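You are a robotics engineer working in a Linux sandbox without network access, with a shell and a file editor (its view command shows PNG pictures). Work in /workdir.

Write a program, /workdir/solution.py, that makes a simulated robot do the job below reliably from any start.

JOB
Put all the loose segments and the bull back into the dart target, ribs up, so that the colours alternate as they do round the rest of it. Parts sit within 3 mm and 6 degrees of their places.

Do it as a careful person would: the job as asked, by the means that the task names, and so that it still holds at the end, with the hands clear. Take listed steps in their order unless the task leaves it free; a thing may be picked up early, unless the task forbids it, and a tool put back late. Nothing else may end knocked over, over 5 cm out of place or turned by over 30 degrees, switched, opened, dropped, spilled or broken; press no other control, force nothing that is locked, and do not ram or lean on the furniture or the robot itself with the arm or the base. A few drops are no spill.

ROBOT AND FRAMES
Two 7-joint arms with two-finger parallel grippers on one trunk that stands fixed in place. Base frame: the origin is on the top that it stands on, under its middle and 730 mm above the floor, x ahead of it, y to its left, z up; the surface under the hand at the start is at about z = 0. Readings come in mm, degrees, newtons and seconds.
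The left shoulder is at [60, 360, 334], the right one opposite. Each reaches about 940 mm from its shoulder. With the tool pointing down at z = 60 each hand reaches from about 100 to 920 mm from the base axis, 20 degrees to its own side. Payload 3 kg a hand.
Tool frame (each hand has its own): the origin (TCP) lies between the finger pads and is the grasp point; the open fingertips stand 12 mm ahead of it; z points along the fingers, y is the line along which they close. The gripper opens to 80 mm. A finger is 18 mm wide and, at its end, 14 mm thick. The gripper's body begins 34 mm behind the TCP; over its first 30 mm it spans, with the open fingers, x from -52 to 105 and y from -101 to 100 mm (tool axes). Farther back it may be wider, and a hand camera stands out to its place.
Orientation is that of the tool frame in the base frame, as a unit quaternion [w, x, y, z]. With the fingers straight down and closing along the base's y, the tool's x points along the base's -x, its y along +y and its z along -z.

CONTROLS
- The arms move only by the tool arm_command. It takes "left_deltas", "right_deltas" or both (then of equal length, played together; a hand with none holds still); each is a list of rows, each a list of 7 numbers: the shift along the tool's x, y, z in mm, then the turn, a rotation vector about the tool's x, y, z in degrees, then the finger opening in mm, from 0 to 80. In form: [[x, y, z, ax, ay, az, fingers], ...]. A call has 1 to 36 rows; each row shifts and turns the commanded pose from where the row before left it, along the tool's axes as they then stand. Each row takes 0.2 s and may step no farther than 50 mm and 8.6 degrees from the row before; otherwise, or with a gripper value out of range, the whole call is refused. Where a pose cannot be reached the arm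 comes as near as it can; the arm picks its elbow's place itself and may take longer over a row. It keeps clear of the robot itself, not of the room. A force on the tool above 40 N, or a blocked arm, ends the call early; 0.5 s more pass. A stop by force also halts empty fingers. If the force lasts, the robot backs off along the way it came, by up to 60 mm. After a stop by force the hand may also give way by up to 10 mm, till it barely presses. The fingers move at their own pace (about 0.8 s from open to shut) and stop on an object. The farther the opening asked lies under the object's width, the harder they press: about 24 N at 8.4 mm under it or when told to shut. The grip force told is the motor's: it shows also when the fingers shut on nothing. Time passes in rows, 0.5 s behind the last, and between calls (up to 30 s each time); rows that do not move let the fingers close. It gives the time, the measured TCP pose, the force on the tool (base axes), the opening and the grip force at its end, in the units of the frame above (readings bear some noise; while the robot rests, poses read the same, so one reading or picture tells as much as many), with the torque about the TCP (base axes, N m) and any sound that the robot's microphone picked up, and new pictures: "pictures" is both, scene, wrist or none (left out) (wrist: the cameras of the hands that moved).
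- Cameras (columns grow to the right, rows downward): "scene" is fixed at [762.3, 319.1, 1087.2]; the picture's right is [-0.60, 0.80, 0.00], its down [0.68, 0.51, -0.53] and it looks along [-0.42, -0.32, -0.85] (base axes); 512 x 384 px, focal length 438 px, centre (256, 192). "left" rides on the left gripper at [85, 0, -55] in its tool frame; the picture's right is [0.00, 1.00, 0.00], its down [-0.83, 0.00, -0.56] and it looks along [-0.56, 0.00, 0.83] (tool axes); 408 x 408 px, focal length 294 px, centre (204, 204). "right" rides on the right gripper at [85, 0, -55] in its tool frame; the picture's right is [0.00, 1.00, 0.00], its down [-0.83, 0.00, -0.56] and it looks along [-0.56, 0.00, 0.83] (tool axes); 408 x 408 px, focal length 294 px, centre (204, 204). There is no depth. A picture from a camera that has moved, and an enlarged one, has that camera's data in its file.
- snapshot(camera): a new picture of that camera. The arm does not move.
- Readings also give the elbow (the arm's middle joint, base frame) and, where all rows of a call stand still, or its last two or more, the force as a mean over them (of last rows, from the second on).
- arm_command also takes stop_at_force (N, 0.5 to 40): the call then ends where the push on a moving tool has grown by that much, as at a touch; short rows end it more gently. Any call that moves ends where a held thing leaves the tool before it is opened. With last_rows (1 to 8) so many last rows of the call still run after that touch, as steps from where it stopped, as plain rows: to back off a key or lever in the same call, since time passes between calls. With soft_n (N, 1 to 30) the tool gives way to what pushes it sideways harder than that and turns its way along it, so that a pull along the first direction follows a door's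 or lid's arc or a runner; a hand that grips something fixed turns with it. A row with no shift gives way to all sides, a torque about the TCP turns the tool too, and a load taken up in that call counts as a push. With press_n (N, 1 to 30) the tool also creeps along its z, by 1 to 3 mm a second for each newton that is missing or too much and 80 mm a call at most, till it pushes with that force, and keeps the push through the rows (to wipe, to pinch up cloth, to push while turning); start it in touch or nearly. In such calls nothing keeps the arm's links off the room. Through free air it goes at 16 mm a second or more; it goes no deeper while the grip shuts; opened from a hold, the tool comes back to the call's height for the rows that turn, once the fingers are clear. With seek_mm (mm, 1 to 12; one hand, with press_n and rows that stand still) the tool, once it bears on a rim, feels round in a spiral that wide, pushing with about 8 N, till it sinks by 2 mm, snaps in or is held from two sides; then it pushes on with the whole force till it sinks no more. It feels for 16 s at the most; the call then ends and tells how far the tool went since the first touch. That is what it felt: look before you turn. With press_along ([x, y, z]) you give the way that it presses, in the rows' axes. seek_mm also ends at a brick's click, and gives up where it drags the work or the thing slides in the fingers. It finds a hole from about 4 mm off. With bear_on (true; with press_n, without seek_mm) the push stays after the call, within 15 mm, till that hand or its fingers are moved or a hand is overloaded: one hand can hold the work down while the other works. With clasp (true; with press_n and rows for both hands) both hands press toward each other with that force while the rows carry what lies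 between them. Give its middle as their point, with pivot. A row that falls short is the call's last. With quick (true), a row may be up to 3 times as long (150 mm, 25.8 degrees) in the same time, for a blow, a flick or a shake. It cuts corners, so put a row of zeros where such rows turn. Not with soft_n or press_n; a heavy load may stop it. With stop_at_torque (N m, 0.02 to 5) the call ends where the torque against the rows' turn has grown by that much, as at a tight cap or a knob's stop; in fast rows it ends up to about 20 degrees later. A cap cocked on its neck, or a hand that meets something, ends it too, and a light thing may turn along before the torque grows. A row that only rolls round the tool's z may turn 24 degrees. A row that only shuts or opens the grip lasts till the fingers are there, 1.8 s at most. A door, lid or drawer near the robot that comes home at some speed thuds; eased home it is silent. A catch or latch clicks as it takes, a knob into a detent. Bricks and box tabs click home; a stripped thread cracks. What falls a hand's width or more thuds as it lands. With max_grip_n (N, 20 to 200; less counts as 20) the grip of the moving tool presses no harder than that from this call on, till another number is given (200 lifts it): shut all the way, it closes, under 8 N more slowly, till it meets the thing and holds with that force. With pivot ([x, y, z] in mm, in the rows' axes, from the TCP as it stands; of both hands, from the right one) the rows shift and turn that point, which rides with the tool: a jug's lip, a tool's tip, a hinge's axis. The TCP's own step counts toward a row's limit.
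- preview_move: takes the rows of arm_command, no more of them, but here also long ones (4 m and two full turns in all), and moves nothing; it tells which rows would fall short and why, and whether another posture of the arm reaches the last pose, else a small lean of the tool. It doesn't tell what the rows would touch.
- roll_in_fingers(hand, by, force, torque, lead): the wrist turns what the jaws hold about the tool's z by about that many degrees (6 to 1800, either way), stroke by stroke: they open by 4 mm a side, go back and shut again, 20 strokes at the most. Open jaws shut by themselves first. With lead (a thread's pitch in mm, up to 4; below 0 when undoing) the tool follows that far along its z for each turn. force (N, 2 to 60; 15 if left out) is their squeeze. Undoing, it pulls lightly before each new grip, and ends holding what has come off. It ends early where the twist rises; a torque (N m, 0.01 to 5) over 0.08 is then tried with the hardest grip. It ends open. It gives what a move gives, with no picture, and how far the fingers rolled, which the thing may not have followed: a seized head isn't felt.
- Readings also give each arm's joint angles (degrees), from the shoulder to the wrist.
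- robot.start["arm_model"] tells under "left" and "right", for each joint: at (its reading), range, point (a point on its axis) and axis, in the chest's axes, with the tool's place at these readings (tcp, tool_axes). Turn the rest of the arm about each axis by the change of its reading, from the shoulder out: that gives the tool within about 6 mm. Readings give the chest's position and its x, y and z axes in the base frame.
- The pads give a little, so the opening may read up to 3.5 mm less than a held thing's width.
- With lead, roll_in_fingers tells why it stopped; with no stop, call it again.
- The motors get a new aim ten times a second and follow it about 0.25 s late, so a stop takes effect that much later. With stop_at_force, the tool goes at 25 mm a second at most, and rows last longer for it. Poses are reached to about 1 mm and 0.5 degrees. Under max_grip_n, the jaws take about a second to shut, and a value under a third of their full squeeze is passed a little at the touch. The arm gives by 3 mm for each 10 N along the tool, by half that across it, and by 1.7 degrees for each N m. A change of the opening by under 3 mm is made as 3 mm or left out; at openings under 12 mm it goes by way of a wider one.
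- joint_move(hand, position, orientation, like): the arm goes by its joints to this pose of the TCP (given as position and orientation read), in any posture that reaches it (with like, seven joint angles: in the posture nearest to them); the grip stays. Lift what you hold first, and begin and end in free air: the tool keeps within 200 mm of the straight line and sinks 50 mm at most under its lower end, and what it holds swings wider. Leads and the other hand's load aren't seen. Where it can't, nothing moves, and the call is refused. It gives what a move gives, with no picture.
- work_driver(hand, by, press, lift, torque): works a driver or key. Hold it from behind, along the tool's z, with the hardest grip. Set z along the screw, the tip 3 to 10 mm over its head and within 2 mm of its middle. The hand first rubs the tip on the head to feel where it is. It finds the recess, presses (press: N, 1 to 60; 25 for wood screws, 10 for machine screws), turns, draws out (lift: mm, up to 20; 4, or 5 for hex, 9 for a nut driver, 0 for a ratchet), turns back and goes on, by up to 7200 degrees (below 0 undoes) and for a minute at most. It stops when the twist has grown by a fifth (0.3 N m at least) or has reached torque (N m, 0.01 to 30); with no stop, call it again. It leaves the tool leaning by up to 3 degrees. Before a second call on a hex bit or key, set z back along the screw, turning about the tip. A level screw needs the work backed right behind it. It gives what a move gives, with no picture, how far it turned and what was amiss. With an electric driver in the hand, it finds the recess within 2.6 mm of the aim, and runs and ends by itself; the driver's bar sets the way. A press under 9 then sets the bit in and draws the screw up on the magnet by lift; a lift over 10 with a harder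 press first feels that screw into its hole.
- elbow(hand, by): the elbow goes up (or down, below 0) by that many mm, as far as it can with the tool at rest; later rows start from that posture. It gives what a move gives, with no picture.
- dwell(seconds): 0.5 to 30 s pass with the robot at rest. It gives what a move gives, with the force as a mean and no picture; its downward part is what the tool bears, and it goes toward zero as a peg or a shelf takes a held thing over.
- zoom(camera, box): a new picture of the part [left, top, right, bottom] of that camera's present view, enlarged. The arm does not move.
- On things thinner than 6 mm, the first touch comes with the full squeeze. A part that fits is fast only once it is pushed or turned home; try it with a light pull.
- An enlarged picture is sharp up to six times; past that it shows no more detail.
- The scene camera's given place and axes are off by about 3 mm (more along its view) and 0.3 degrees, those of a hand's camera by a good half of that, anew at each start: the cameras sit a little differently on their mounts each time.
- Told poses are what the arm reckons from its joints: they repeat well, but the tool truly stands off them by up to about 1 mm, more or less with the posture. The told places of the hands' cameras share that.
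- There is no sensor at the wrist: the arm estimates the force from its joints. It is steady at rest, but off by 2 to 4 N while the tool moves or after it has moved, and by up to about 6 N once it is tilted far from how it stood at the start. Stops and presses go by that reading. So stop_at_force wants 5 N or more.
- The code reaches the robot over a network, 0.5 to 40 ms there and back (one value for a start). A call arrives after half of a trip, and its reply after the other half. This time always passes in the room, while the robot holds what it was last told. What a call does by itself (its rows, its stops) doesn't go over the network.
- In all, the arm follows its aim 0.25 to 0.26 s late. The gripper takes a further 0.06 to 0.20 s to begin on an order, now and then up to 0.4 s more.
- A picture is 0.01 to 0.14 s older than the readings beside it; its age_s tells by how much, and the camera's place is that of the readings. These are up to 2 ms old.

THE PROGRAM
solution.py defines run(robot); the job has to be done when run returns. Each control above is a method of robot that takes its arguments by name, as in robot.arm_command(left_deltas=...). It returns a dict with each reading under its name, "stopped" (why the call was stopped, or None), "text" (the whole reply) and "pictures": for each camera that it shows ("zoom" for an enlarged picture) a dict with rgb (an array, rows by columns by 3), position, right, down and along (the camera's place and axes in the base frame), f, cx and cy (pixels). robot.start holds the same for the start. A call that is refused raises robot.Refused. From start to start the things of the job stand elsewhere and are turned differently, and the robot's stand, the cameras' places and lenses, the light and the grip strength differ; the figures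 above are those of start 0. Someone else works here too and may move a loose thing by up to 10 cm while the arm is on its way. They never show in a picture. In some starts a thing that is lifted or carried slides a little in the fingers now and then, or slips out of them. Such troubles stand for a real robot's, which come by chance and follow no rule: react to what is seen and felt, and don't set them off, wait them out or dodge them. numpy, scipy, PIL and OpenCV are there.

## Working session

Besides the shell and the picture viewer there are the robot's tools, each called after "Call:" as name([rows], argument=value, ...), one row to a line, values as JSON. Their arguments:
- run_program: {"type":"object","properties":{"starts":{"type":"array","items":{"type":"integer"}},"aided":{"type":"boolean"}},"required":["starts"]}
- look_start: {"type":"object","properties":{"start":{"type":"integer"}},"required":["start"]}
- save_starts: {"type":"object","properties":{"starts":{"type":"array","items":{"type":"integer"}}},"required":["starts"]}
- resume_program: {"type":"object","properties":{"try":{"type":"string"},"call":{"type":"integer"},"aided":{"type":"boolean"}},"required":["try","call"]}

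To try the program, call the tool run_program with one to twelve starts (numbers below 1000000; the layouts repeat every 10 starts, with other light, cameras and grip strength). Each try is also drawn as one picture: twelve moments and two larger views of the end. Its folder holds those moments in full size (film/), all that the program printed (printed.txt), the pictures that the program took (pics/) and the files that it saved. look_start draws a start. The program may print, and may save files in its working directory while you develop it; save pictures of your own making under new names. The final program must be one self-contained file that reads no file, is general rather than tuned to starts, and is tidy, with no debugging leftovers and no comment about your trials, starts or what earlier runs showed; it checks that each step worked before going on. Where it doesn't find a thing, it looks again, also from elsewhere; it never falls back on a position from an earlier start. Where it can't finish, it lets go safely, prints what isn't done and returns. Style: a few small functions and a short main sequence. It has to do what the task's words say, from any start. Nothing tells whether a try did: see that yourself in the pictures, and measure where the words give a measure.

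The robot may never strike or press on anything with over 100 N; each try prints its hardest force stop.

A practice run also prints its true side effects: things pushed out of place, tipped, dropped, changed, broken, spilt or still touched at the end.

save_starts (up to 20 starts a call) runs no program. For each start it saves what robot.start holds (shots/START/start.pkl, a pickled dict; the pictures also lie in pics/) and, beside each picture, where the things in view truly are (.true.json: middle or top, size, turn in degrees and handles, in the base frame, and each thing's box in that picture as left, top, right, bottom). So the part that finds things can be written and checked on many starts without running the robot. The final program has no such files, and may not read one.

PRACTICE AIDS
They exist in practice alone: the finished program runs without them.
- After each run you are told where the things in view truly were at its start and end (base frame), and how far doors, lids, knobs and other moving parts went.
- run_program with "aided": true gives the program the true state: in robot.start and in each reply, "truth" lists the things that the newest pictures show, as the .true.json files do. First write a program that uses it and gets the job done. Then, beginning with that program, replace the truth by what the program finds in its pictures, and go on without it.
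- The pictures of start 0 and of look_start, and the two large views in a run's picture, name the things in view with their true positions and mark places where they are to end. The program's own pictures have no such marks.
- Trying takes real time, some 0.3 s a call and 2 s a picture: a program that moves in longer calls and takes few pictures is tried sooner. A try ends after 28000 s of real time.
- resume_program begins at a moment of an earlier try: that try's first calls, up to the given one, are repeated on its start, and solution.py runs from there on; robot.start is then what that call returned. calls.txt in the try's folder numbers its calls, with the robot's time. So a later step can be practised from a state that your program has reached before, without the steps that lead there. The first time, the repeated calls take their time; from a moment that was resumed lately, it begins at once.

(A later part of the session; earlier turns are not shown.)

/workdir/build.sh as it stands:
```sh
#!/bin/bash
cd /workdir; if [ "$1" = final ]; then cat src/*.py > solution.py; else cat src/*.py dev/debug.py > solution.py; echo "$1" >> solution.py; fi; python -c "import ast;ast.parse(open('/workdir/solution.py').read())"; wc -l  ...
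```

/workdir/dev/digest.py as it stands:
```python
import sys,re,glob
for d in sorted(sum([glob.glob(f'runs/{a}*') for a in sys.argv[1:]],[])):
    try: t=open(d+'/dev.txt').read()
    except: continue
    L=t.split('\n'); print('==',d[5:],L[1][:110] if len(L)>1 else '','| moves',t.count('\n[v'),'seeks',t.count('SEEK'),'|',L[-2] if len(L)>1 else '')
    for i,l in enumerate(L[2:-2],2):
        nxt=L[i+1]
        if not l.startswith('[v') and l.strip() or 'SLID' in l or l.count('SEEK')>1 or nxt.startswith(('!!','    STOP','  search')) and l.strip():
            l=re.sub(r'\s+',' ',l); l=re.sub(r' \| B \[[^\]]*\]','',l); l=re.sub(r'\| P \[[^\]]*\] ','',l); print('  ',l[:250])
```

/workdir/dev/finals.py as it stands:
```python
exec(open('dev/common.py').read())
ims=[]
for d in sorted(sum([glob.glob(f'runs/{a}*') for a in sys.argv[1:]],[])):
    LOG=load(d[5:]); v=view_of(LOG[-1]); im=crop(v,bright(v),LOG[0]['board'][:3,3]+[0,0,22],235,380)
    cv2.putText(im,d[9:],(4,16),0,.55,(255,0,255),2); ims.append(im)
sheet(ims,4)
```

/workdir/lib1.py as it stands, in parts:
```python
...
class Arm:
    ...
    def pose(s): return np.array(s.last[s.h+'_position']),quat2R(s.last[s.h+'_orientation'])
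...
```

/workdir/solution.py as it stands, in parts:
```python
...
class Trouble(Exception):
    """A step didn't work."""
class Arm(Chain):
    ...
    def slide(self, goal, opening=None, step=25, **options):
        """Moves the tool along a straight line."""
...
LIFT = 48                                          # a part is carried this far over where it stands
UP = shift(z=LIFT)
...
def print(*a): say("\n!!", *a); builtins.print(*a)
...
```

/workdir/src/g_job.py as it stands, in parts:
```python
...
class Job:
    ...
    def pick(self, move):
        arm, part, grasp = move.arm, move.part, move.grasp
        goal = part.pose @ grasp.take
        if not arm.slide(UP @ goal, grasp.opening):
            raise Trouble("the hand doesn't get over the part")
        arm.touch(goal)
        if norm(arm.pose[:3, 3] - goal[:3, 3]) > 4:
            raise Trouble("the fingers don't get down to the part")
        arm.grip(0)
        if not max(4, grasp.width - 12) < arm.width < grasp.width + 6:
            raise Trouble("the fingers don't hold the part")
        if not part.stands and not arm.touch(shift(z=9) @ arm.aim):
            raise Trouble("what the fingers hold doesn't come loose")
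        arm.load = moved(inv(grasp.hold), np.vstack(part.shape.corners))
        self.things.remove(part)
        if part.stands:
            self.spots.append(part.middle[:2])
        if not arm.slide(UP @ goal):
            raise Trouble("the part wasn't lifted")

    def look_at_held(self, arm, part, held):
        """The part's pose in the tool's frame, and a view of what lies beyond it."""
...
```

Call:
run_program(starts=[36,56,40,41,42,43,44,47,48,49])

```text
start 36: the program ran to its end; ended at 1270 s after 772 calls; force stops 0; side effects: none; picture: runs/030_start36/film.png
truly, at the start (base frame, mm): narrow segment middle [414.0, 298.0, 13.0], turned -109.0 degrees; short ring segment middle [490.0, -569.0, 13.0], turned -12.0 degrees; wide segment middle [168.0, 164.0, 13.0], turned 23.0 degrees; long ring segment middle [332.0, 94.0, 13.0], turned -8.0 degrees; narrow segment middle [334.0, -545.0, 13.0], turned -45.0 degrees; wide segment middle [485.0, -480.0, 13.0], turned -67.0 degrees; long ring segment middle [230.0, -544.0, 13.0], turned 5.0 degrees; narrow segment middle [510.0, 93.0, 13.0], turned -93.0 degrees; short ring segment middle [260.0, 99.0, 13.0], turned 150.0 degrees; wide segment middle [333.0, -632.0, 13.0], turned -76.0 degrees; long ring segment middle [279.0, -464.0, 13.0], turned 3.0 degrees; narrow segment middle [204.0, 298.0, 13.0], turned -105.0 degrees; short ring segment middle [121.0, 71.0, 13.0], turned 17.0 degrees; wide segment middle [121.0, -524.0, 13.0], turned 52.0 degrees; long ring segment middle [477.0, 198.0, 13.0], turned -36.0 degrees; bull ring middle [641.0, -468.0, 13.0], turned 34.0 degrees
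truly, at the end (base frame, mm): narrow segment middle [343.0, -161.0, 21.0], turned 63.0 degrees; short ring segment middle [298.0, -138.0, 21.0], turned 64.0 degrees; wide segment middle [251.0, -213.0, 21.0], turned 99.0 degrees; long ring segment middle [234.0, -105.0, 21.0], turned 63.0 degrees; narrow segment middle [336.0, -180.0, 21.0], turned 81.0 degrees; short ring segment middle [298.0, -241.0, 21.0], turned 117.0 degrees; wide segment middle [251.0, -167.0, 21.0], turned 81.0 degrees; long ring segment middle [233.0, -275.0, 21.0], turned 117.0 degrees; narrow segment middle [337.0, -200.0, 21.0], turned 99.0 degrees; short ring segment middle [287.0, -208.0, 21.0], turned 100.0 degrees; wide segment middle [265.0, -122.0, 21.0], turned 63.0 degrees; long ring segment middle [216.0, -219.0, 21.0], turned 98.0 degrees; narrow segment middle [342.0, -220.0, 21.0], turned 117.0 degrees; short ring segment middle [287.0, -172.0, 21.0], turned 81.0 degrees; wide segment middle [265.0, -258.0, 21.0], turned 117.0 degrees; long ring segment middle [216.0, -161.0, 21.0], turned 81.0 degrees

start 56: the program ran to its end; ended at 1032 s after 625 calls; force stops 1, the hardest at 40 N; side effects: none; picture: runs/030_start56/film.png
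truly, at the start (base frame, mm): narrow segment middle [414.0, 298.0, 13.0], turned -109.0 degrees; short ring segment middle [490.0, -569.0, 13.0], turned -12.0 degrees; wide segment middle [168.0, 164.0, 13.0], turned 23.0 degrees; long ring segment middle [332.0, 94.0, 13.0], turned -8.0 degrees; narrow segment middle [334.0, -545.0, 13.0], turned -45.0 degrees; short ring segment middle [177.0, -340.0, 13.0], turned 75.0 degrees; wide segment middle [485.0, -480.0, 13.0], turned -67.0 degrees; long ring segment middle [230.0, -544.0, 13.0], turned 5.0 degrees; narrow segment middle [510.0, 93.0, 13.0], turned -93.0 degrees; short ring segment middle [260.0, 99.0, 13.0], turned 150.0 degrees; wide segment middle [333.0, -632.0, 13.0], turned -76.0 degrees; long ring segment middle [279.0, -464.0, 13.0], turned 3.0 degrees; narrow segment middle [204.0, 298.0, 13.0], turned -105.0 degrees; short ring segment middle [121.0, 71.0, 13.0], turned 17.0 degrees; wide segment middle [121.0, -524.0, 13.0], turned 52.0 degrees; long ring segment middle [477.0, 198.0, 13.0], turned -36.0 degrees
truly, at the end (base frame, mm): narrow segment middle [343.0, -161.0, 21.0], turned 63.0 degrees; short ring segment middle [298.0, -138.0, 21.0], turned 63.0 degrees; wide segment middle [251.0, -213.0, 21.0], turned 99.0 degrees; long ring segment middle [233.0, -105.0, 21.0], turned 63.0 degrees; narrow segment middle [336.0, -179.0, 21.0], turned 81.0 degrees; short ring segment middle [298.0, -241.0, 21.0], turned 118.0 degrees; wide segment middle [251.0, -166.0, 21.0], turned 81.0 degrees; long ring segment middle [234.0, -275.0, 21.0], turned 116.0 degrees; narrow segment middle [336.0, -200.0, 21.0], turned 99.0 degrees; short ring segment middle [287.0, -208.0, 21.0],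 turned 99.0 degrees; wide segment middle [266.0, -122.0, 21.0], turned 63.0 degrees; long ring segment middle [215.0, -219.0, 21.0], turned 98.0 degrees; narrow segment middle [342.0, -219.0, 21.0], turned 117.0 degrees; short ring segment middle [287.0, -172.0, 21.0], turned 81.0 degrees; wide segment middle [265.0, -259.0, 21.0], turned 117.0 degrees; long ring segment middle [215.0, -161.0, 21.0], turned 81.0 degrees
red short ring segment at 175, -340: joint_move was refused: it found no way there; nothing moved

start 40: the program ran to its end; ended at 927 s after 576 calls; force stops 0; side effects: none; picture: runs/030_start40/film.png
truly, at the start (base frame, mm): narrow segment middle [393.0, 292.0, 13.0], turned -33.0 degrees; short ring segment middle [527.0, -621.0, 13.0], turned 63.0 degrees; wide segment middle [138.0, 152.0, 13.0], turned 94.0 degrees; long ring segment middle [309.0, 91.0, 13.0], turned 7.0 degrees; narrow segment middle [373.0, -590.0, 13.0], turned 116.0 degrees; short ring segment middle [145.0, -476.0, 13.0], turned 172.0 degrees; wide segment middle [515.0, -447.0, 13.0], turned -132.0 degrees; long ring segment middle [239.0, -439.0, 13.0], turned -22.0 degrees; narrow segment middle [531.0, 67.0, 13.0], turned 116.0 degrees; short ring segment middle [433.0, 195.0, 13.0], turned -78.0 degrees; wide segment middle [320.0, -684.0, 13.0], turned -115.0 degrees; long ring segment middle [404.0, -503.0, 13.0], turned 34.0 degrees; narrow segment middle [232.0, 299.0, 13.0], turned -44.0 degrees; short ring segment middle [240.0, 117.0, 13.0], turned 70.0 degrees; wide segment middle [190.0, -670.0, 13.0], turned -159.0 degrees; long ring segment middle [516.0, 135.0, 13.0], turned -174.0 degrees
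truly, at the end (base frame, mm): narrow segment middle [336.0, -201.0, 21.0], turned 99.0 degrees; short ring segment middle [298.0, -138.0, 21.0], turned 63.0 degrees; wide segment middle [252.0, -214.0, 21.0], turned 99.0 degrees; long ring segment middle [216.0, -219.0, 21.0], turned 98.0 degrees; narrow segment middle [336.0, -180.0, 21.0], turned 81.0 degrees; short ring segment middle [298.0, -242.0, 21.0], turned 117.0 degrees; wide segment middle [251.0, -167.0, 21.0], turned 81.0 degrees; long ring segment middle [234.0, -275.0, 21.0], turned 117.0 degrees; narrow segment middle [342.0, -161.0, 21.0], turned 63.0 degrees; short ring segment middle [287.0, -208.0, 21.0], turned 99.0 degrees; wide segment middle [266.0, -122.0, 21.0], turned 63.0 degrees; long ring segment middle [234.0, -105.0, 21.0], turned 63.0 degrees; narrow segment middle [342.0, -220.0, 21.0], turned 117.0 degrees; short ring segment middle [287.0, -172.0, 21.0], turned 81.0 degrees; wide segment middle [266.0, -258.0, 21.0], turned 117.0 degrees; long ring segment middle [215.0, -161.0, 21.0], turned 81.0 degrees

start 41: the program ran to its end; ended at 1144 s after 683 calls; force stops 0; side effects: none; picture: runs/030_start41/film.png
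truly, at the start (base frame, mm): narrow segment middle [339.0, 291.0, 13.0], turned -95.0 degrees; short ring segment middle [496.0, -574.0, 13.0], turned -92.0 degrees; wide segment middle [22.0, 111.0, 13.0], turned -169.0 degrees; long ring segment middle [288.0, 127.0, 13.0], turned -20.0 degrees; narrow segment middle [278.0, -505.0, 13.0], turned 83.0 degrees; short ring segment middle [257.0, -449.0, 13.0], turned 178.0 degrees; wide segment middle [433.0, -430.0, 13.0], turned -103.0 degrees; long ring segment middle [94.0, -483.0, 13.0], turned -32.0 degrees; narrow segment middle [375.0, 144.0, 13.0], turned -85.0 degrees; short ring segment middle [202.0, 250.0, 13.0], turned -101.0 degrees; wide segment middle [318.0, -578.0, 13.0], turned -70.0 degrees; long ring segment middle [329.0, -434.0, 13.0], turned -54.0 degrees; narrow segment middle [57.0, 197.0, 13.0], turned -69.0 degrees; short ring segment middle [172.0, 184.0, 13.0], turned 46.0 degrees; wide segment middle [113.0, -563.0, 13.0], turned 76.0 degrees; long ring segment middle [465.0, 200.0, 13.0], turned -38.0 degrees
truly, at the end (base frame, mm): narrow segment middle [292.0, -111.0, 21.0], turned 63.0 degrees; short ring segment middle [248.0, -88.0, 21.0], turned 63.0 degrees; wide segment middle [201.0, -164.0, 21.0], turned 99.0 degrees; long ring segment middle [183.0, -55.0, 21.0], turned 63.0 degrees; narrow segment middle [286.0, -130.0, 21.0], turned 81.0 degrees; short ring segment middle [248.0, -191.0, 21.0], turned 117.0 degrees; wide segment middle [201.0, -117.0, 21.0], turned 81.0 degrees; long ring segment middle [184.0, -224.0, 21.0], turned 117.0 degrees; narrow segment middle [286.0, -150.0, 21.0], turned 99.0 degrees; short ring segment middle [237.0, -158.0, 21.0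], turned 99.0 degrees; wide segment middle [216.0, -72.0, 21.0], turned 62.0 degrees; long ring segment middle [165.0, -169.0, 21.0], turned 99.0 degrees; narrow segment middle [292.0, -169.0, 21.0], turned 117.0 degrees; short ring segment middle [237.0, -122.0, 21.0], turned 81.0 degrees; wide segment middle [215.0, -208.0, 21.0], turned 117.0 degrees; long ring segment middle [164.0, -110.0, 21.0], turned 81.0 degrees

start 42: the program ran to its end; ended at 1104 s after 675 calls; force stops 0; side effects: none; picture: runs/030_start42/film.png
truly, at the start (base frame, mm): narrow segment middle [241.0, 186.0, 13.0], turned 95.0 degrees; short ring segment middle [469.0, -639.0, 13.0], turned -28.0 degrees; wide segment middle [114.0, 153.0, 13.0], turned -159.0 degrees; long ring segment middle [309.0, 87.0, 13.0], turned 25.0 degrees; narrow segment middle [345.0, -554.0, 13.0], turned -86.0 degrees; short ring segment middle [251.0, -440.0, 13.0], turned -34.0 degrees; wide segment middle [530.0, -461.0, 13.0], turned -154.0 degrees; long ring segment middle [223.0, -519.0, 13.0], turned -5.0 degrees; narrow segment middle [551.0, 97.0, 13.0], turned -142.0 degrees; short ring segment middle [396.0, 211.0, 13.0], turned -73.0 degrees; wide segment middle [326.0, -640.0, 13.0], turned -46.0 degrees; long ring segment middle [387.0, -471.0, 13.0], turned 24.0 degrees; narrow segment middle [219.0, 304.0, 13.0], turned -68.0 degrees; short ring segment middle [107.0, 40.0, 13.0], turned 178.0 degrees; wide segment middle [186.0, -655.0, 13.0], turned -126.0 degrees; long ring segment middle [458.0, 59.0, 13.0], turned -8.0 degrees
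truly, at the end (base frame, mm): narrow segment middle [343.0, -161.0, 21.0], turned 63.0 degrees; short ring segment middle [298.0, -138.0, 21.0], turned 63.0 degrees; wide segment middle [251.0, -214.0, 21.0], turned 99.0 degrees; long ring segment middle [216.0, -220.0, 21.0], turned 99.0 degrees; narrow segment middle [337.0, -180.0, 21.0], turned 81.0 degrees; short ring segment middle [298.0, -242.0, 21.0], turned 116.0 degrees; wide segment middle [251.0, -167.0, 21.0], turned 81.0 degrees; long ring segment middle [233.0, -275.0, 21.0], turned 117.0 degrees; narrow segment middle [336.0, -200.0, 21.0], turned 99.0 degrees; short ring segment middle [287.0, -208.0, 21.0], turned 99.0 degrees; wide segment middle [266.0, -121.0, 21.0], turned 63.0 degrees; long ring segment middle [234.0, -105.0, 21.0], turned 64.0 degrees; narrow segment middle [342.0, -219.0, 21.0], turned 117.0 degrees; short ring segment middle [287.0, -172.0, 21.0], turned 81.0 degrees; wide segment middle [266.0, -259.0, 21.0], turned 117.0 degrees; long ring segment middle [216.0, -161.0, 21.0], turned 81.0 degrees

start 43: the program ran to its end; ended at 1010 s after 611 calls; force stops 0; side effects: none; picture: runs/030_start43/film.png
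truly, at the start (base frame, mm): narrow segment middle [192.0, 190.0, 13.0], turned -82.0 degrees; short ring segment middle [452.0, -508.0, 13.0], turned -172.0 degrees; wide segment middle [74.0, 155.0, 13.0], turned -177.0 degrees; long ring segment middle [290.0, 141.0, 13.0], turned -4.0 degrees; narrow segment middle [296.0, -516.0, 13.0], turned -165.0 degrees; short ring segment middle [202.0, -412.0, 13.0], turned -90.0 degrees; wide segment middle [400.0, -446.0, 13.0], turned -78.0 degrees; long ring segment middle [204.0, -514.0, 13.0], turned -9.0 degrees; narrow segment middle [398.0, 132.0, 13.0], turned -81.0 degrees; short ring segment middle [284.0, 220.0, 13.0], turned -109.0 degrees; wide segment middle [284.0, -624.0, 13.0], turned 38.0 degrees; long ring segment middle [274.0, -394.0, 13.0], turned 46.0 degrees; narrow segment middle [261.0, 316.0, 13.0], turned -55.0 degrees; short ring segment middle [168.0, 91.0, 13.0], turned 113.0 degrees; wide segment middle [194.0, -628.0, 13.0], turned 58.0 degrees; long ring segment middle [348.0, 209.0, 13.0], turned 14.0 degrees
truly, at the end (base frame, mm): narrow segment middle [293.0, -111.0, 21.0], turned 63.0 degrees; short ring segment middle [248.0, -88.0, 21.0], turned 63.0 degrees; wide segment middle [201.0, -164.0, 21.0], turned 99.0 degrees; long ring segment middle [166.0, -169.0, 21.0], turned 99.0 degrees; narrow segment middle [286.0, -130.0, 21.0], turned 81.0 degrees; short ring segment middle [248.0, -192.0, 21.0], turned 117.0 degrees; wide segment middle [201.0, -117.0, 21.0], turned 81.0 degrees; long ring segment middle [182.0, -225.0, 21.0], turned 117.0 degrees; narrow segment middle [286.0, -150.0, 21.0], turned 99.0 degrees; short ring segment middle [237.0, -158.0, 21.0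], turned 100.0 degrees; wide segment middle [216.0, -72.0, 21.0], turned 63.0 degrees; long ring segment middle [183.0, -55.0, 21.0], turned 63.0 degrees; narrow segment middle [292.0, -169.0, 21.0], turned 117.0 degrees; short ring segment middle [237.0, -123.0, 21.0], turned 81.0 degrees; wide segment middle [216.0, -208.0, 21.0], turned 117.0 degrees; long ring segment middle [165.0, -110.0, 21.0], turned 81.0 degrees

start 44: the program ran to its end; ended at 1042 s after 634 calls; force stops 0; side effects: none; picture: runs/030_start44/film.png
truly, at the start (base frame, mm): narrow segment middle [415.0, 265.0, 13.0], turned -103.0 degrees; short ring segment middle [544.0, -658.0, 13.0], turned -40.0 degrees; wide segment middle [116.0, 31.0, 13.0], turned -45.0 degrees; long ring segment middle [338.0, 85.0, 13.0], turned -11.0 degrees; narrow segment middle [369.0, -549.0, 13.0], turned 60.0 degrees; short ring segment middle [310.0, -438.0, 13.0], turned -176.0 degrees; wide segment middle [467.0, -544.0, 13.0], turned -119.0 degrees; long ring segment middle [276.0, -570.0, 13.0], turned -18.0 degrees; narrow segment middle [434.0, 73.0, 13.0], turned -99.0 degrees; short ring segment middle [261.0, 134.0, 13.0], turned 103.0 degrees; wide segment middle [323.0, -657.0, 13.0], turned -92.0 degrees; long ring segment middle [200.0, -415.0, 13.0], turned -9.0 degrees; narrow segment middle [104.0, 218.0, 13.0], turned -90.0 degrees; short ring segment middle [189.0, -12.0, 13.0], turned 40.0 degrees; wide segment middle [82.0, -546.0, 13.0], turned -55.0 degrees; long ring segment middle [486.0, 166.0, 13.0], turned 36.0 degrees
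truly, at the end (base frame, mm): narrow segment middle [343.0, -161.0, 21.0], turned 63.0 degrees; short ring segment middle [298.0, -138.0, 21.0], turned 63.0 degrees; wide segment middle [251.0, -213.0, 21.0], turned 99.0 degrees; long ring segment middle [233.0, -105.0, 21.0], turned 63.0 degrees; narrow segment middle [336.0, -180.0, 21.0], turned 81.0 degrees; short ring segment middle [287.0, -173.0, 21.0], turned 81.0 degrees; wide segment middle [251.0, -167.0, 21.0], turned 81.0 degrees; long ring segment middle [233.0, -275.0, 21.0], turned 117.0 degrees; narrow segment middle [336.0, -200.0, 21.0], turned 99.0 degrees; short ring segment middle [287.0, -208.0, 21.0], turned 99.0 degrees; wide segment middle [266.0, -121.0, 21.0], turned 62.0 degrees; long ring segment middle [215.0, -219.0, 21.0], turned 98.0 degrees; narrow segment middle [342.0, -219.0, 21.0], turned 117.0 degrees; short ring segment middle [298.0, -242.0, 21.0], turned 118.0 degrees; wide segment middle [265.0, -259.0, 21.0], turned 117.0 degrees; long ring segment middle [215.0, -161.0, 21.0], turned 81.0 degrees
green short ring segment at 544, -656: the part slipped out

start 47: the program ran to its end; ended at 1181 s after 707 calls; force stops 0; side effects: none; picture: runs/030_start47/film.png
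truly, at the start (base frame, mm): narrow segment middle [361.0, 248.0, 13.0], turned -95.0 degrees; short ring segment middle [540.0, -551.0, 13.0], turned 30.0 degrees; wide segment middle [61.0, 221.0, 13.0], turned -133.0 degrees; long ring segment middle [253.0, 53.0, 13.0], turned 29.0 degrees; narrow segment middle [327.0, -575.0, 13.0], turned 62.0 degrees; short ring segment middle [128.0, -485.0, 13.0], turned -128.0 degrees; wide segment middle [495.0, -429.0, 13.0], turned -68.0 degrees; long ring segment middle [182.0, -583.0, 13.0], turned -26.0 degrees; narrow segment middle [444.0, 83.0, 13.0], turned -104.0 degrees; short ring segment middle [248.0, 166.0, 13.0], turned -76.0 degrees; wide segment middle [289.0, -668.0, 13.0], turned -42.0 degrees; long ring segment middle [385.0, -461.0, 13.0], turned 21.0 degrees; narrow segment middle [46.0, 116.0, 13.0], turned -84.0 degrees; short ring segment middle [98.0, 43.0, 13.0], turned 63.0 degrees; wide segment middle [179.0, -670.0, 13.0], turned 128.0 degrees; long ring segment middle [473.0, 156.0, 13.0], turned -11.0 degrees
truly, at the end (base frame, mm): narrow segment middle [286.0, -200.0, 21.0], turned 99.0 degrees; short ring segment middle [248.0, -138.0, 21.0], turned 63.0 degrees; wide segment middle [201.0, -214.0, 21.0], turned 99.0 degrees; long ring segment middle [165.0, -219.0, 21.0], turned 99.0 degrees; narrow segment middle [286.0, -180.0, 21.0], turned 81.0 degrees; short ring segment middle [248.0, -242.0, 21.0], turned 118.0 degrees; wide segment middle [201.0, -167.0, 21.0], turned 81.0 degrees; long ring segment middle [184.0, -274.0, 21.0], turned 117.0 degrees; narrow segment middle [293.0, -161.0, 21.0], turned 63.0 degrees; short ring segment middle [237.0, -208.0, 21.0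], turned 99.0 degrees; wide segment middle [216.0, -121.0, 21.0], turned 63.0 degrees; long ring segment middle [183.0, -105.0, 21.0], turned 64.0 degrees; narrow segment middle [293.0, -219.0, 21.0], turned 117.0 degrees; short ring segment middle [237.0, -172.0, 21.0], turned 81.0 degrees; wide segment middle [216.0, -258.0, 21.0], turned 117.0 degrees; long ring segment middle [165.0, -161.0, 21.0], turned 81.0 degrees
yellow wide segment at 62, 221: the part slipped out

start 48: the program ran to its end; ended at 1106 s after 651 calls; force stops 0; side effects: none; picture: runs/030_start48/film.png
truly, at the start (base frame, mm): narrow segment middle [246.0, 267.0, 13.0], turned -92.0 degrees; short ring segment middle [433.0, -577.0, 13.0], turned -100.0 degrees; wide segment middle [98.0, 238.0, 13.0], turned -66.0 degrees; long ring segment middle [287.0, 207.0, 13.0], turned -23.0 degrees; narrow segment middle [308.0, -424.0, 13.0], turned 81.0 degrees; short ring segment middle [178.0, -285.0, 13.0], turned -35.0 degrees; wide segment middle [466.0, -384.0, 13.0], turned 47.0 degrees; long ring segment middle [145.0, -445.0, 13.0], turned -8.0 degrees; narrow segment middle [413.0, 203.0, 13.0], turned -144.0 degrees; short ring segment middle [414.0, 286.0, 13.0], turned -82.0 degrees; wide segment middle [366.0, -545.0, 13.0], turned 9.0 degrees; long ring segment middle [238.0, -353.0, 13.0], turned 40.0 degrees; narrow segment middle [275.0, 405.0, 13.0], turned -105.0 degrees; wide segment middle [185.0, -542.0, 13.0], turned 140.0 degrees; long ring segment middle [499.0, 266.0, 13.0], turned -28.0 degrees; bull ring middle [482.0, -472.0, 13.0], turned -9.0 degrees
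truly, at the end (base frame, mm): narrow segment middle [336.0, -100.0, 21.0], turned 99.0 degrees; short ring segment middle [298.0, -38.0, 21.0], turned 64.0 degrees; wide segment middle [251.0, -113.0, 21.0], turned 99.0 degrees; long ring segment middle [233.0, -5.0, 21.0], turned 63.0 degrees; narrow segment middle [342.0, -120.0, 21.0], turned 117.0 degrees; short ring segment middle [287.0, -72.0, 21.0], turned 82.0 degrees; wide segment middle [252.0, -66.0, 21.0], turned 81.0 degrees; long ring segment middle [216.0, -61.0, 21.0], turned 81.0 degrees; narrow segment middle [342.0, -60.0, 21.0], turned 63.0 degrees; short ring segment middle [287.0, -108.0, 21.0], turned 101.0 degrees; wide segment middle [265.0, -22.0, 21.0], turned 63.0 degrees; long ring segment middle [215.0, -119.0, 21.0], turned 97.0 degrees; narrow segment middle [336.0, -80.0, 21.0], turned 81.0 degrees; short ring segment middle [298.0, -142.0, 21.0], turned 117.0 degrees; wide segment middle [266.0, -159.0, 21.0], turned 117.0 degrees; long ring segment middle [234.0, -175.0, 21.0], turned 117.0 degrees
red short ring segment at 179, -285: the part wasn't lifted

start 49: the program ran to its end; ended at 993 s after 633 calls; force stops 0; side effects: none; picture: runs/030_start49/film.png
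truly, at the start (base frame, mm): narrow segment middle [236.0, 143.0, 13.0], turned -77.0 degrees; short ring segment middle [634.0, -577.0, 13.0], turned -17.0 degrees; wide segment middle [145.0, 17.0, 13.0], turned 44.0 degrees; long ring segment middle [389.0, 93.0, 13.0], turned 20.0 degrees; narrow segment middle [379.0, -533.0, 13.0], turned 86.0 degrees; short ring segment middle [245.0, -474.0, 13.0], turned -78.0 degrees; wide segment middle [519.0, -445.0, 13.0], turned -166.0 degrees; long ring segment middle [206.0, -575.0, 13.0], turned 46.0 degrees; narrow segment middle [540.0, 45.0, 13.0], turned -33.0 degrees; short ring segment middle [332.0, 181.0, 13.0], turned -87.0 degrees; wide segment middle [287.0, -622.0, 13.0], turned -74.0 degrees; long ring segment middle [365.0, -458.0, 13.0], turned 19.0 degrees; narrow segment middle [231.0, 297.0, 13.0], turned 51.0 degrees; short ring segment middle [283.0, 52.0, 13.0], turned 87.0 degrees; wide segment middle [53.0, -600.0, 13.0], turned 130.0 degrees; long ring segment middle [454.0, 185.0, 13.0], turned -20.0 degrees
truly, at the end (base frame, mm): narrow segment middle [336.0, -200.0, 21.0], turned 99.0 degrees; short ring segment middle [298.0, -138.0, 21.0], turned 63.0 degrees; wide segment middle [251.0, -214.0, 21.0], turned 99.0 degrees; long ring segment middle [233.0, -105.0, 21.0], turned 62.0 degrees; narrow segment middle [336.0, -180.0, 21.0], turned 81.0 degrees; short ring segment middle [298.0, -242.0, 21.0], turned 117.0 degrees; wide segment middle [251.0, -166.0, 21.0], turned 81.0 degrees; long ring segment middle [234.0, -275.0, 21.0], turned 117.0 degrees; narrow segment middle [343.0, -161.0, 21.0], turned 63.0 degrees; short ring segment middle [287.0, -208.0, 21.0],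 turned 99.0 degrees; wide segment middle [266.0, -121.0, 21.0], turned 63.0 degrees; long ring segment middle [215.0, -219.0, 21.0], turned 99.0 degrees; narrow segment middle [343.0, -220.0, 21.0], turned 117.0 degrees; short ring segment middle [287.0, -173.0, 21.0], turned 80.0 degrees; wide segment middle [265.0, -258.0, 21.0], turned 117.0 degrees; long ring segment middle [215.0, -161.0, 21.0], turned 81.0 degrees
```

```bash
cd /workdir; cp -r src dev/src_v5; python dev/digest.py 030 | cut -c1-220; python dev/finals.py 030
```

```text
== 030_start36 survey 26 views 19 parts 4 blocks ['black narrow segment at 374, -421 0.34'] | moves 26 seeks 4 | wall 722 cpu 146 robot 1270
   [v41 t344 c220] black narrow segment at 341, -538 r y90 l26>26 w24/36 c2.5 -> [ 323.2 -178. ] refit [0. 0. 0.] .02 .02 .02 .01
    search black narrow segment at 341, -538 c 227 v 42
    locate 5 views 0.90
    inspect [ 331.8 -477. 22. ] True v 48 [ 326.6 -479.7 13. ] x,z [7.8 6.3 0. ] [ 0. 0. 10.]
   [v51 t412 c266] black narrow segment at 374, -421 r y270 l26>26 w24/36 c6.8 -> [ 330.5 -224.7] refit [-0. 0. -0.] .21 .15 .18 .18
    search black narrow segment at 374, -421 c 270 v 52
    locate 5 views 0.04
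    inspect [ 272.2 -379.4 22. ] False v 58 x,z [ 9.9 -1.3 0. ] [ 0. 0. 10.]
    locate 5 views 0.24
    inspect [ 362.3 -419.3 22. ] False v 63 x,z [ 9.9 -1.3 0. ] [ 0. 0. 10.]
   [v102 t1045 c650] black wide segment at 332, 94 l y180 l0>0 w8/20 c0.8 -> [ 263.6 -258.6] refit [-0.5 0.2 0.1] .94 .34 .28 .36 T0.6 w7.0 0.75 T-0.5 T6.1
    search red short ring segment at 296, -242 c 683 v 106
    locate 5 views -1.33
    inspect [ 296.6 -241.9 22. ] False v 112 x,z [-8.9 -4.5 0. ] [ 0. 0. 10.]
    locate 3 views 0.90
    inspect [ 180.3 -337.5 22. ] True v 116 [ 176.4 -340.5 13. ] x,z [-9.7 2.5 0. ] [ 0. 0. 10.]
== 030_start40 survey 10 views 18 parts 4 blocks [] | moves 21 seeks 0 | wall 504 cpu 63 robot 926
== 030_start41 survey 10 views 18 parts 4 blocks [] | moves 26 seeks 3 | wall 660 cpu 114 robot 1144
   [v10 t53 c38] black wide segment at 432, -430 r y90 l26>26 w24/36 c3.7 -> [ 198.1 -116.1] refit [ 0. 0. -0.] .01 .02 .02 .01
    search black wide segment at 432, -430 c 42 v 11
    locate 5 views 0.93
    inspect [ 388.8 -515.1 22. ] True v 17 [ 387. -517.7 13. ] x,z [10. -0.6 0. ] [ 0. 0. 10.]
== 030_start42 survey 10 views 18 parts 4 blocks [] | moves 25 seeks 3 | wall 653 cpu 118 robot 1104
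   [v16 t142 c94] yellow wide segment at 113, 152 r y360 l-2>-2 w47/59 c9.8 -> [ 528.8 -461.6] RELAY refit [ 0. 0. -0.] .01 .01 .01 .01
    search yellow wide segment at 113, 152 c 99 v 17
    locate 3 views 0.98
    inspect [50.9 88.7 22. ] True v 21 [50.7 88.3 13. ] x,z [-3.3 -9.4 0. ] [ 0. 0. 10.]
   [v61 t728 c471] red short ring segment at 106, 39 r y90 l-34>-34 w16/29 c8.7 -> [309. 87.8] RELAY refit [0. 0. 0.] .49 .28 .44 .23
    search red short ring segment at 106, 39 c 481 v 62
    locate 5 views 0.93
    inspect [106.2 39.7 22. ] True v 68 [107.2 39.8 13. ] x,z [ -0.3 -10. 0. ] [ 0. 0. 10.]
== 030_start43 survey 10 views 18 parts 4 blocks [] | moves 22 seeks 5 | wall 596 cpu 90 robot 1010
== 030_start44 survey 10 views 18 parts 4 blocks [] | moves 24 seeks 1 | wall 603 cpu 98 robot 1042
   [v39 t462 c286] green short ring segment at 544, -656 r y90 l13>13 w8/20 c2.1 -> [ 295.7 -137.6] refit [ 0.1 -0.8 0.5] .89 .29 .44 .31 T0.4 w7.1 | P [ 0. 0.5 0.2 0. -0.1 -0. ]
    STOP 476 call 297 stopped (right hand): the held thing left the tool; the commanded pose is now the measured one [ 551.6 -418.1 86.6] 0.0
   !! green short ring segment at 544, -656: the part slipped out
    search green short ring segment at 551, -419 c 300 v 41
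    locate 5 views 0.91
    inspect [ 547.9 -418.9 22. ] True v 47 [ 548.5 -418.6 13. ] x,z [1.5 9.9 0. ] [ 0. 0. 10.]
== 030_start47 survey 10 views 18 parts 4 blocks [] | moves 26 seeks 3 | wall 698 cpu 134 robot 1181
   [v10 t59 c41] black wide segment at 495, -428 r y90 l26>26 w24/36 c4.7 -> [ 200. -165.5] refit [ 0.7 -1.1 0.7] .88 .41 .37 .38 T0.1 w23.1 | P SLID [ 0.1 0.5 -5.6 -0.6 0.1 -0.3] 0.84 T1.1 T6.3
   [v13 t93 c64] yellow wide segment at 290, -668 r y90 l26>26 w24/36 c2.7 -> [ 214.7 -120.5] refit [-0.6 0.9 -0.6] .95 .39 .34 .40 T0.1 w23.1 | P SLID [ 0. -0.3 -5.5 -2.8 0.1 0.4] 0.85 T1.0 T6.4
   [v16 t134 c92] yellow narrow segment at 456, 81 l y270 l0>0 w24/36 c0.3 -> [ 281.5 -154.7] refit [ 0.6 -1.8 0.1] .88 .09 .27 .08 T0.5 w23.1 | P SLID [ 0. -0.8 -3.1 1. 0.1 0.2] 0.78 T1.0 T6.0
   [v58 t765 c465] yellow wide segment at 61, 221 r y360 l-30>-30 w52/64 c9.6 -> [444.1 81.9] RELAY refit [ 1. 0.5 -1. ] .84 .49 .35 .47 T0.1 w51.2
    STOP 793 call 478 stopped (right hand): the held thing left the tool; the commanded pose is now the measured one [169.1 253.1 68.8] 0.0
   !! yellow wide segment at 62, 221: the part slipped out
    search yellow wide segment at 149, 268 c 481 v 59
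    locate 4 views 0.99
    inspect [172.4 252.8 22. ] True v 64 [171.4 252. 13. ] x,z [7.4 6.7 0. ] [ 0. 0. 10.]
   [v71 t955 c573] black narrow segment at 442, 81 l y270 l0>0 w24/36 c0.0 -> [ 281.3 -224.1] refit [0.1 0.1 0.7] .81 .20 .24 .14 T0.4 w23.1 | P SLID [ 0. 0.1 -3.4 0.1 -0.1 0.4] 0.61 T0.5 T6.1
   [v76 t1035 c621] red long ring segment at 452, 74 l y180 l-21>-21 w20/32 c4.1 -> [ 181.9 -274.5] refit [-0.9 -0.2 0.3] .68 .18 .45 .27 T0.1 w18.9 | P SLID [-0. 0.1 -4.1 0.2 1.1 0.3] 0.72 T0.2 T5.1
== 030_start48 survey 10 views 18 parts 4 blocks [] | moves 24 seeks 7 | wall 671 cpu 121 robot 1106
   [v18 t154 c104] black wide segment at 366, -546 r y0 l26>26 w8/20 c3.0 -> [ 263.6 -158.6] refit [0. 0.1 0.1] .89 .34 .32 .31 T1.2 w7.0 | P SLID [-0.4 -0.2 -4.9 -0.1 2.6 0.6] 0.72 T4.0 SEEK [ 0.1 -0.8 -1.2] T6.2
   [v69 t936 c566] red short ring segment at 177, -285 l y357 l-26>-26 w20/37 c11.0 -> [539.2 177. ] RELAY refit [ 1.2 -0.8 1.3] .90 .30 .50 .22 T1.3
   !! red short ring segment at 179, -285: the part wasn't lifted
    T7.0
    search red short ring segment at 181, -287 c 582 v 70
    locate 3 views 0.91
    inspect [ 179.6 -287.7 22. ] True v 74 [ 179.8 -288.2 13. ] x,z [1.9 9.8 0. ] [ 0. 0. 10.]
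== 030_start49 survey 10 views 18 parts 4 blocks [] | moves 24 seeks 2 | wall 574 cpu 86 robot 993
   [v39 t430 c285] green long ring segment at 363, -458 r y90 l22>22 w16/28 c6.4 -> [389.5 92.8] RELAY refit [ 0. 0. -0.] .10 .04 .04 .04
    search green long ring segment at 363, -458 c 291 v 40
    locate 5 views 0.95
    inspect [ 301.8 -505.9 22. ] True v 46 [ 300.5 -507.4 13. ] x,z [-2.4 9.7 0. ] [ 0. 0. 10.]
== 030_start56 survey 10 views 18 parts 4 blocks [] | moves 24 seeks 3 | wall 590 cpu 98 robot 1032
   [v36 t406 c260] green long ring segment at 332, 94 l y270 l0>0 w8/20 c0.7 -> [ 232.8 -104.3] refit [0.8 0.6 0.6] .89 .09 .47 .09 T1.0 w7.2 0.8 T-0.0
    STOP 430 call 274 stopped in row 1 (left hand): the force on the tool passed its limit at 40 N (the readings are from after the stop); the commanded pose is now the measured one [ 231.9 -103.8 36.6] 14.0
    T6.2
   [v69 t899 c551] red short ring segment at 175, -340 l y165 l-28>-26 w21/27 c30.3 -> [500.6 88.5] RELAY
   !! red short ring segment at 175, -340: joint_move was refused: it found no way there; nothing moved
    search red short ring segment at 175, -340 c 556 v 69
    locate 3 views 0.92
    inspect [ 177.8 -340.3 22. ] True v 73 [ 176.1 -340.5 13. ] x,z [-9.7 2.6 0. ] [ 0. 0. 10.]
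```

View /workdir/pics/a.png

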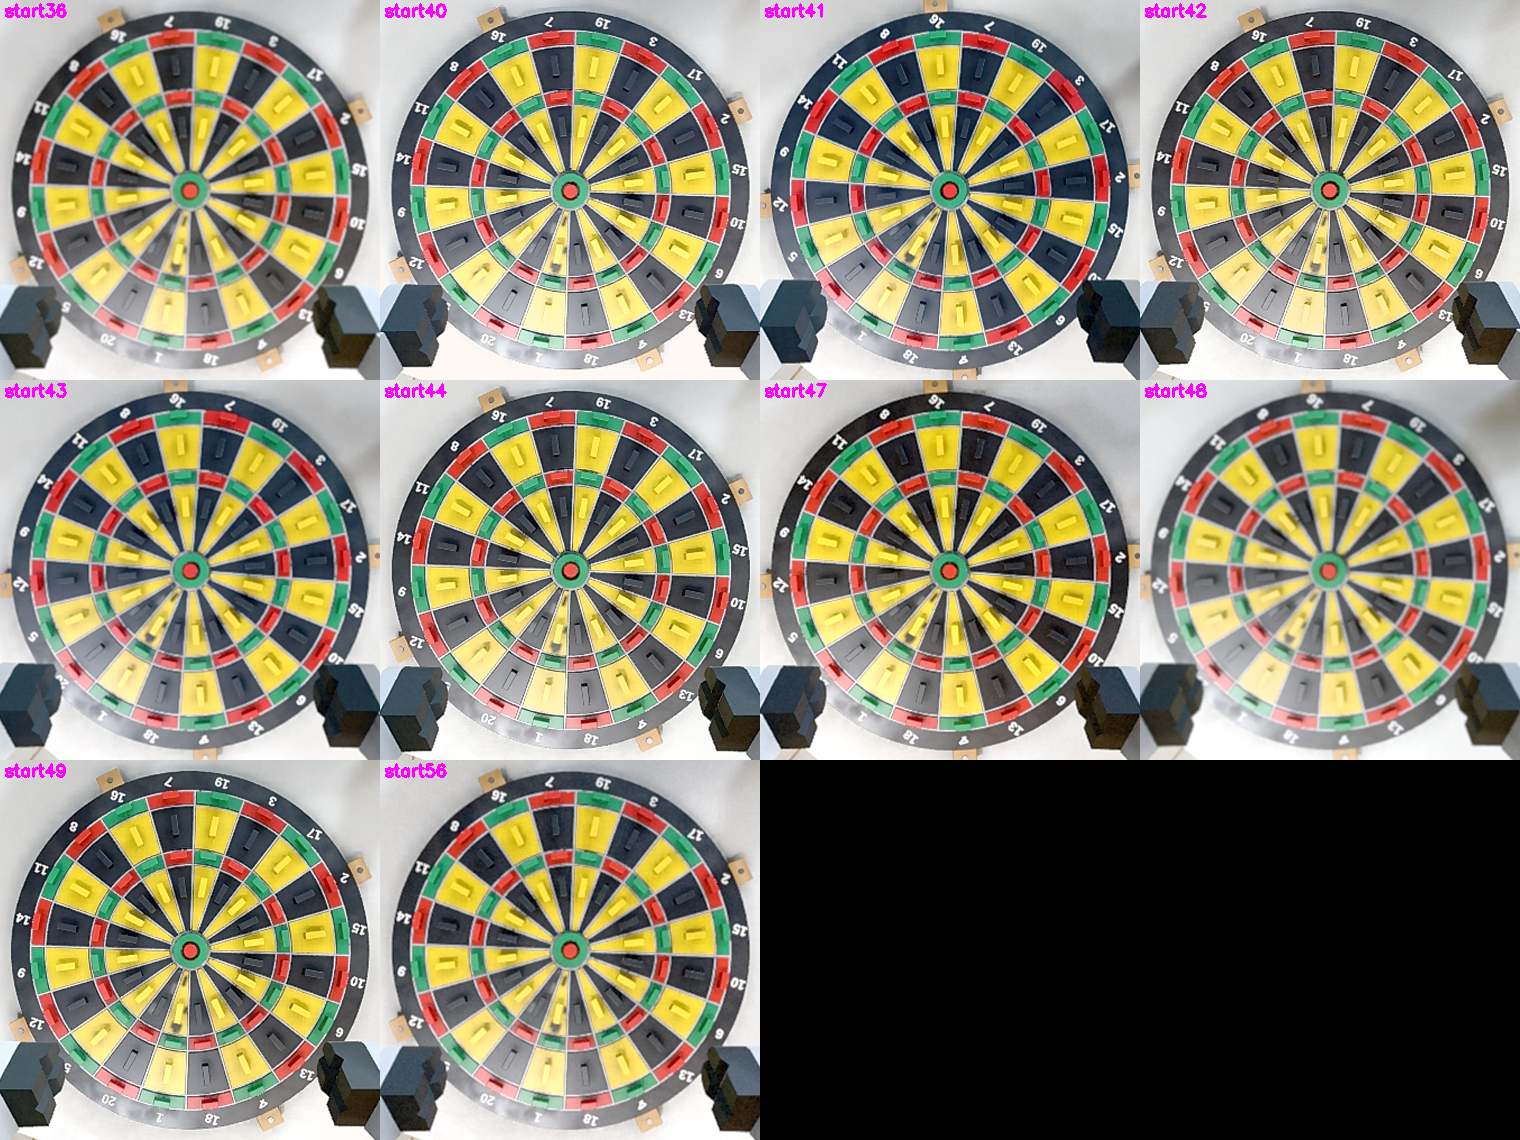

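```bash
cd /workdir; grep -n "v36 t406" runs/030_start56/dev.txt | cut -c1-400; awk '$1>=268 && $1<=282' runs/030_start56/calls_dev.txt | cut -c1-290 | sed 's/q \[[^]]*\]//'; echo; awk '$1>=572 && $1<=582' runs/030_start48/calls_dev.txt | cut -c1-290; grep -h "passed its limit" -B1 runs/02[5-9]*/dev.txt | cut -c1-330
```

```text
13:[v36 t406 c260] green long ring segment at 332, 94 l y270 l0>0 w8/20 c0.7 -> [ 232.8 -104.3]  refit [0.8 0.6 0.6] .89 .09 .47 .09 T1.0 w7.2 | P [-0.3  0.1  0.4  0.4  0.6  0. ] | P [ 0.2 -1.   0.7  0.3 -0.2  0.5] | B [0.2 0.4 0.9] 0.8 T-0.0
268 417.5 l arm_command {} goal [332.   95.1  77.  179.5 -13.   -0. ] miss [-0.6  0.2  0.5] 0.2  F [-2.2, -0.1, -1.1] w 7.2 
270 420.8 l joint_move {} goal [ 232.8 -104.3   85.   153.6   93.9    0. ] miss [-0.3 -0.4 -0.2] 0.3  F [0.6, 1.2, 1.3] w 7.2 
272 421.9 l arm_command {} goal [ 232.5 -105.1   67.  -153.3  -92.8   -0.2] miss [ 0.4 -0.3  0.2] 0.2  F [-2.0, -0.8, 2.2] w 7.2 
273 428.6 l arm_command {'stop_at_force': 5} goal [ 232.5 -105.1   37.  -153.3  -92.8   -0.2] miss [ 0.3  0.1 -0. ] 0.2  F [-1.7, 1.7, 4.6] w 7.2 
274 429.5 l arm_command {} goal [ 232.5 -105.1   37.  -153.3  -92.8   -0.2] miss [-0.6  1.3 -0.4] 0.1  F [-0.9, 0.2, 2.1] w 14.0 stopped in row 1 (left hand): the force on the tool passed its limit a
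275 430.7 l arm_command {} goal [ 231.9 -103.8   54.6 -153.4  -92.9   -0.2] miss [ 0.4 -0.5  0.1] 0.0  F [-1.5, 0.4, -0.3] w 14.0 
276 431.5 l arm_command {} goal [ 232.9 -104.    55.   153.5   93.9    0. ] miss [ 0.4 -1.1 -0.2] 0.2  F [-1.9, 1.8, 1.0] w 14.0 
277 432.4 l arm_command {} goal [ 232.9 -104.    55.   153.5   93.9    0. ] miss [ 0.4 -1.1 -0.2] 0.2  F [-2.0, 1.8, 0.8] w 0.0 
278 434.0 l arm_command {'stop_at_force': 5} goal [ 232.9 -104.    40.   153.5   93.9    0. ] miss [ 0.3 -1.   6.2] 0.2  F [-1.6, 0.0, 2.6] w 0.0 stopped in row 5 (left hand): the force on the tool changed by as much
279 435.1 l arm_command {'stop_at_force': 5} goal [ 232.9 -104.    40.   153.5   93.9    0. ] miss [ 0.3 -1.1  6.2] 0.2  F [-0.8, 0.6, 2.5] w 0.0 stopped in row 3 (left hand): the force on the tool changed by as much
280 436.0 l arm_command {} goal [ 232.9 -104.    85.   153.5   93.9    0. ] miss [-0.3  0.7  0.5] 0.4  F [-1.9, -0.6, -1.3] w 0.0 
281 442.9 l joint_move {} goal [444.7  52.6 267.3 104.9 140.6  11.4] miss [ 0.4  0.1 -0.1] 0.2  F [-1.7, -0.5, 0.7] w 0.0 
282 444.3 l joint_move {} goal [489.2 328.9 399.8  38.1 170.3  11.2] miss [-0.9  1.1  0.3] 0.2  F [0.5, -0.2, 0.7] w 0.0 

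572 957.3 l arm_command {'stop_at_force': 5} goal [ 185.7 -279.9   27.4  148.1   72.7  -34.1] miss [-0.2 -0.5  1.3] 0.1 q [ 39.9  51.6  35.5 111.8 -16.9  11.9 -50.4] F [0.3, -0.8, 1.3] w 37.6 
573 958.5 l arm_command {} goal [ 185.7 -279.9   27.4  148.1   72.7  -34.1] miss [-0.3 -1.5  4. ] 0.2 q [ 39.6  51.3  35.8 111.9 -16.9  11.7 -50.4] F [-0.8, -1.5, 5.5] w 19.8 
574 959.2 l arm_command {} goal [ 185.4 -281.4   31.4  147.9   72.6  -34.2] miss [0. 0. 0.] 0.0 q [ 39.6  51.3  35.8 111.9 -16.9  11.7 -50.4] F [-0.8, -1.2, 5.7] w 19.8 
575 960.1 l arm_command {} goal [ 185.7 -279.9   75.4  148.1   72.7  -34.1] miss [-0.2  1.3 -3.1] 0.2 q [ 36.6  46.2  39.3 114.5 -15.6  15.  -49.9] F [1.5, -2.4, -0.8] w 19.8 
576 960.9 l arm_command {} goal [ 185.5 -278.6   75.5  148.3   72.7  -34.1] miss [ 0.5  0.  -0.1] 0.0 q [ 36.3  46.   39.6 114.6 -15.5  15.3 -49.9] F [1.3, -2.5, -1.6] w 19.8 
577 961.6 l joint_move {} goal [ 185.7 -279.9   75.4  148.1   72.7  -34.1] miss [-0.1  0.3 -0.2] 0.1 q [ 36.5  46.   39.5 114.5 -15.5  15.3 -49.8] F [1.1, -2.7, -2.0] w 19.8 
578 965.4 l arm_command {'stop_at_force': 5} goal [ 185.6 -279.6   24.4  148.3   72.7  -34.2] miss [-0.4 -1.1  7.1] 0.0 q [ 39.6  51.3  35.8 111.9 -17.2  12.1 -50.1] F [-0.8, -1.3, -1.3] w 19.8 stopped in row 17 (left hand): the force on the tool changed by as muc
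579 966.5 l arm_command {'stop_at_force': 5} goal [ 185.6 -279.6   24.4  148.3   72.7  -34.2] miss [ 0.1 -0.9  7. ] 0.0 q [ 39.5  51.3  35.9 112.  -17.2  12.1 -50.1] F [-0.5, -1.5, -1.1] w 19.8 stopped in row 3 (left hand): the force on the tool changed by as much
580 967.5 l arm_command {} goal [ 185.7 -280.5   31.4  148.3   72.7  -34.2] miss [ 0.   0.  -0.1] 0.0 q [ 39.5  51.3  35.9 111.9 -17.2  12.1 -50.1] F [-0.6, -1.4, -1.6] w 26.8 
581 968.8 l arm_command {} goal [ 185.7 -280.5  109.9  148.3   72.7  -34.2] miss [ 0.2  0.2 -0.4] 0.2 q [ 33.8  42.4  42.8 115.4 -14.5  18.4 -49.4] F [-0.2, -2.1, -1.3] w 26.8 
582 970.1 l arm_command {} goal [ 185.7 -280.5  109.9  148.3   72.7  -34.2] miss [ 0.2  0.1 -0.4] 0.2 q [ 33.8  42.5  42.9 115.4 -14.5  18.4 -49.4] F [-0.2, -2.0, -1.2] w 79.6 
[v44 t466 c321] green bull ring at 570, -536 r y225 l0>0 w42/54 c0.8 -> [ 398.2 -189.7]  refit [-0.1 -0.5  1.4] .79 T0.3 w40.3 | P [ 1.1  1.1 -1.  -0.8  0.6  0. ] | P [-0.   0.1  0.3  2.3 -2.1 -0. ] | B [ 2.9 -0.6  1.1] 0.78 T12.5 SEEK [ 3.  -0.7 11.9] | P [ 1.   0.8  0.7  1.6 -1.7 -0. ] | B [ 2.1 -0.7  0.8] 0.73 T13.1
    STOP 522 call 347 stopped in row 3 (right hand): the force on the tool passed its limit at 40 N (the readings are from after the stop); the commanded pose is now the measured one [ 399.8 -189.6   36.9] 40.0
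 SEEK [-1.2  0.4 -1. ]
    STOP 522 call 348 stopped in row 1 (right hand): the force on the tool passed its limit at 40 N (the readings are from after the stop); the commanded pose is now the measured one [ 399.5 -189.5   36.9] 44.1
--
[v17 t131 c91] yellow wide segment at 144, 17 l y270 l-21>-21 w24/36 c4.8 -> [ 250.1 -213.1]  refit [-0.1 -1.1 -0.1] .81 .35 .37 .44 T1.2 w23.1 | P [ 0.   1.  -0.6  1.8  0.7  0.7] | P [-0.6 -0.6 -0.3 -1.3 -0.1  0.2] | B [-0.3 -0.8  1.5] 0.6 T12.7 SEEK [ 0.  -6.1  6.6] | P SLID [ -0.4  -7.2   1.1 -16.9   0.8  -0.9] | B [-0.2 -0.9
    STOP 190 call 116 stopped in row 3 (left hand): the force on the tool passed its limit at 40 N (the readings are from after the stop); the commanded pose is now the measured one [ 249.3 -211.4   41.2] 23.1
--
[v65 t880 c542] green long ring segment at 198, -415 r y90 l54>54 w8/27 c10.6 -> [340.4  85.3] RELAY refit [ 0.7 -1.4 -0.3] .87 .14 .37 .15 T-0.1
    STOP 904 call 552 stopped in row 1 (right hand): the force on the tool passed its limit at 40 N (the readings are from after the stop); the commanded pose is now the measured one [ 199.9 -417.6   31.9] 7.3
```

```bash
cd /workdir; python - <<'E'
def sub(f,a,b):
    s=open(f).read(); assert s.count(a)==1,(f,a,s.count(a)); open(f,'w').write(s.replace(a,b))
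sub('src/g_job.py','''        if not arm.slide(UP @ goal):
            raise Trouble("the part wasn't lifted")
''','''        arm.slide(UP @ goal)
        if arm.pose[2, 3] - goal[2, 3] < LIFT - 6:
            raise Trouble("the part wasn't lifted")
''')
E
./build.sh final; python -m pyflakes solution.py 2>&1 | head; awk 'length>120' solution.py | wc -l; awk 'length>126 {print FILENAME": "FNR": "length}' src/*.py; python - <<'E'
import re,ast,collections
s=open('/workdir/solution.py').read(); t=ast.parse(s)
names=collections.Counter(re.findall(r'[A-Za-z_]\w*',s))
for n in ast.walk(t):
    if isinstance(n,(ast.FunctionDef,ast.ClassDef)) and names[n.name]<2: print('unused',n.name)
    if isinstance(n,ast.Name) and isinstance(n.ctx,ast.Store) and names[n.id]<2: print('unused',n.id)
    if isinstance(n,ast.Attribute) and isinstance(n.ctx,ast.Store) and names[n.attr]<2: print('unused',n.attr)
print(sorted(((n.end_lineno-n.lineno+1,n.name) for n in ast.walk(t) if isinstance(n,ast.FunctionDef)),reverse=True)[:8], sum(isinstance(n,ast.FunctionDef) for n in ast.walk(t)))
E
./build.sh "CAP=1800"
```

```text
1415 solution.py
python3.13: No module named pyflakes
25
src/b_chain.py: 15: 127
src/d_shapes.py: 40: 132
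src/d_shapes.py: 133: 136
src/d_shapes.py: 191: 129
src/e_vision.py: 235: 128
src/g_job.py: 147: 132
unused __str__
[(34, 'locate'), (33, 'fit'), (25, 'best_match'), (21, 'evidence'), (20, 'pick'), (20, 'edges'), (20, 'any_grasps'), (19, 'support')] 136
1509 solution.py
```

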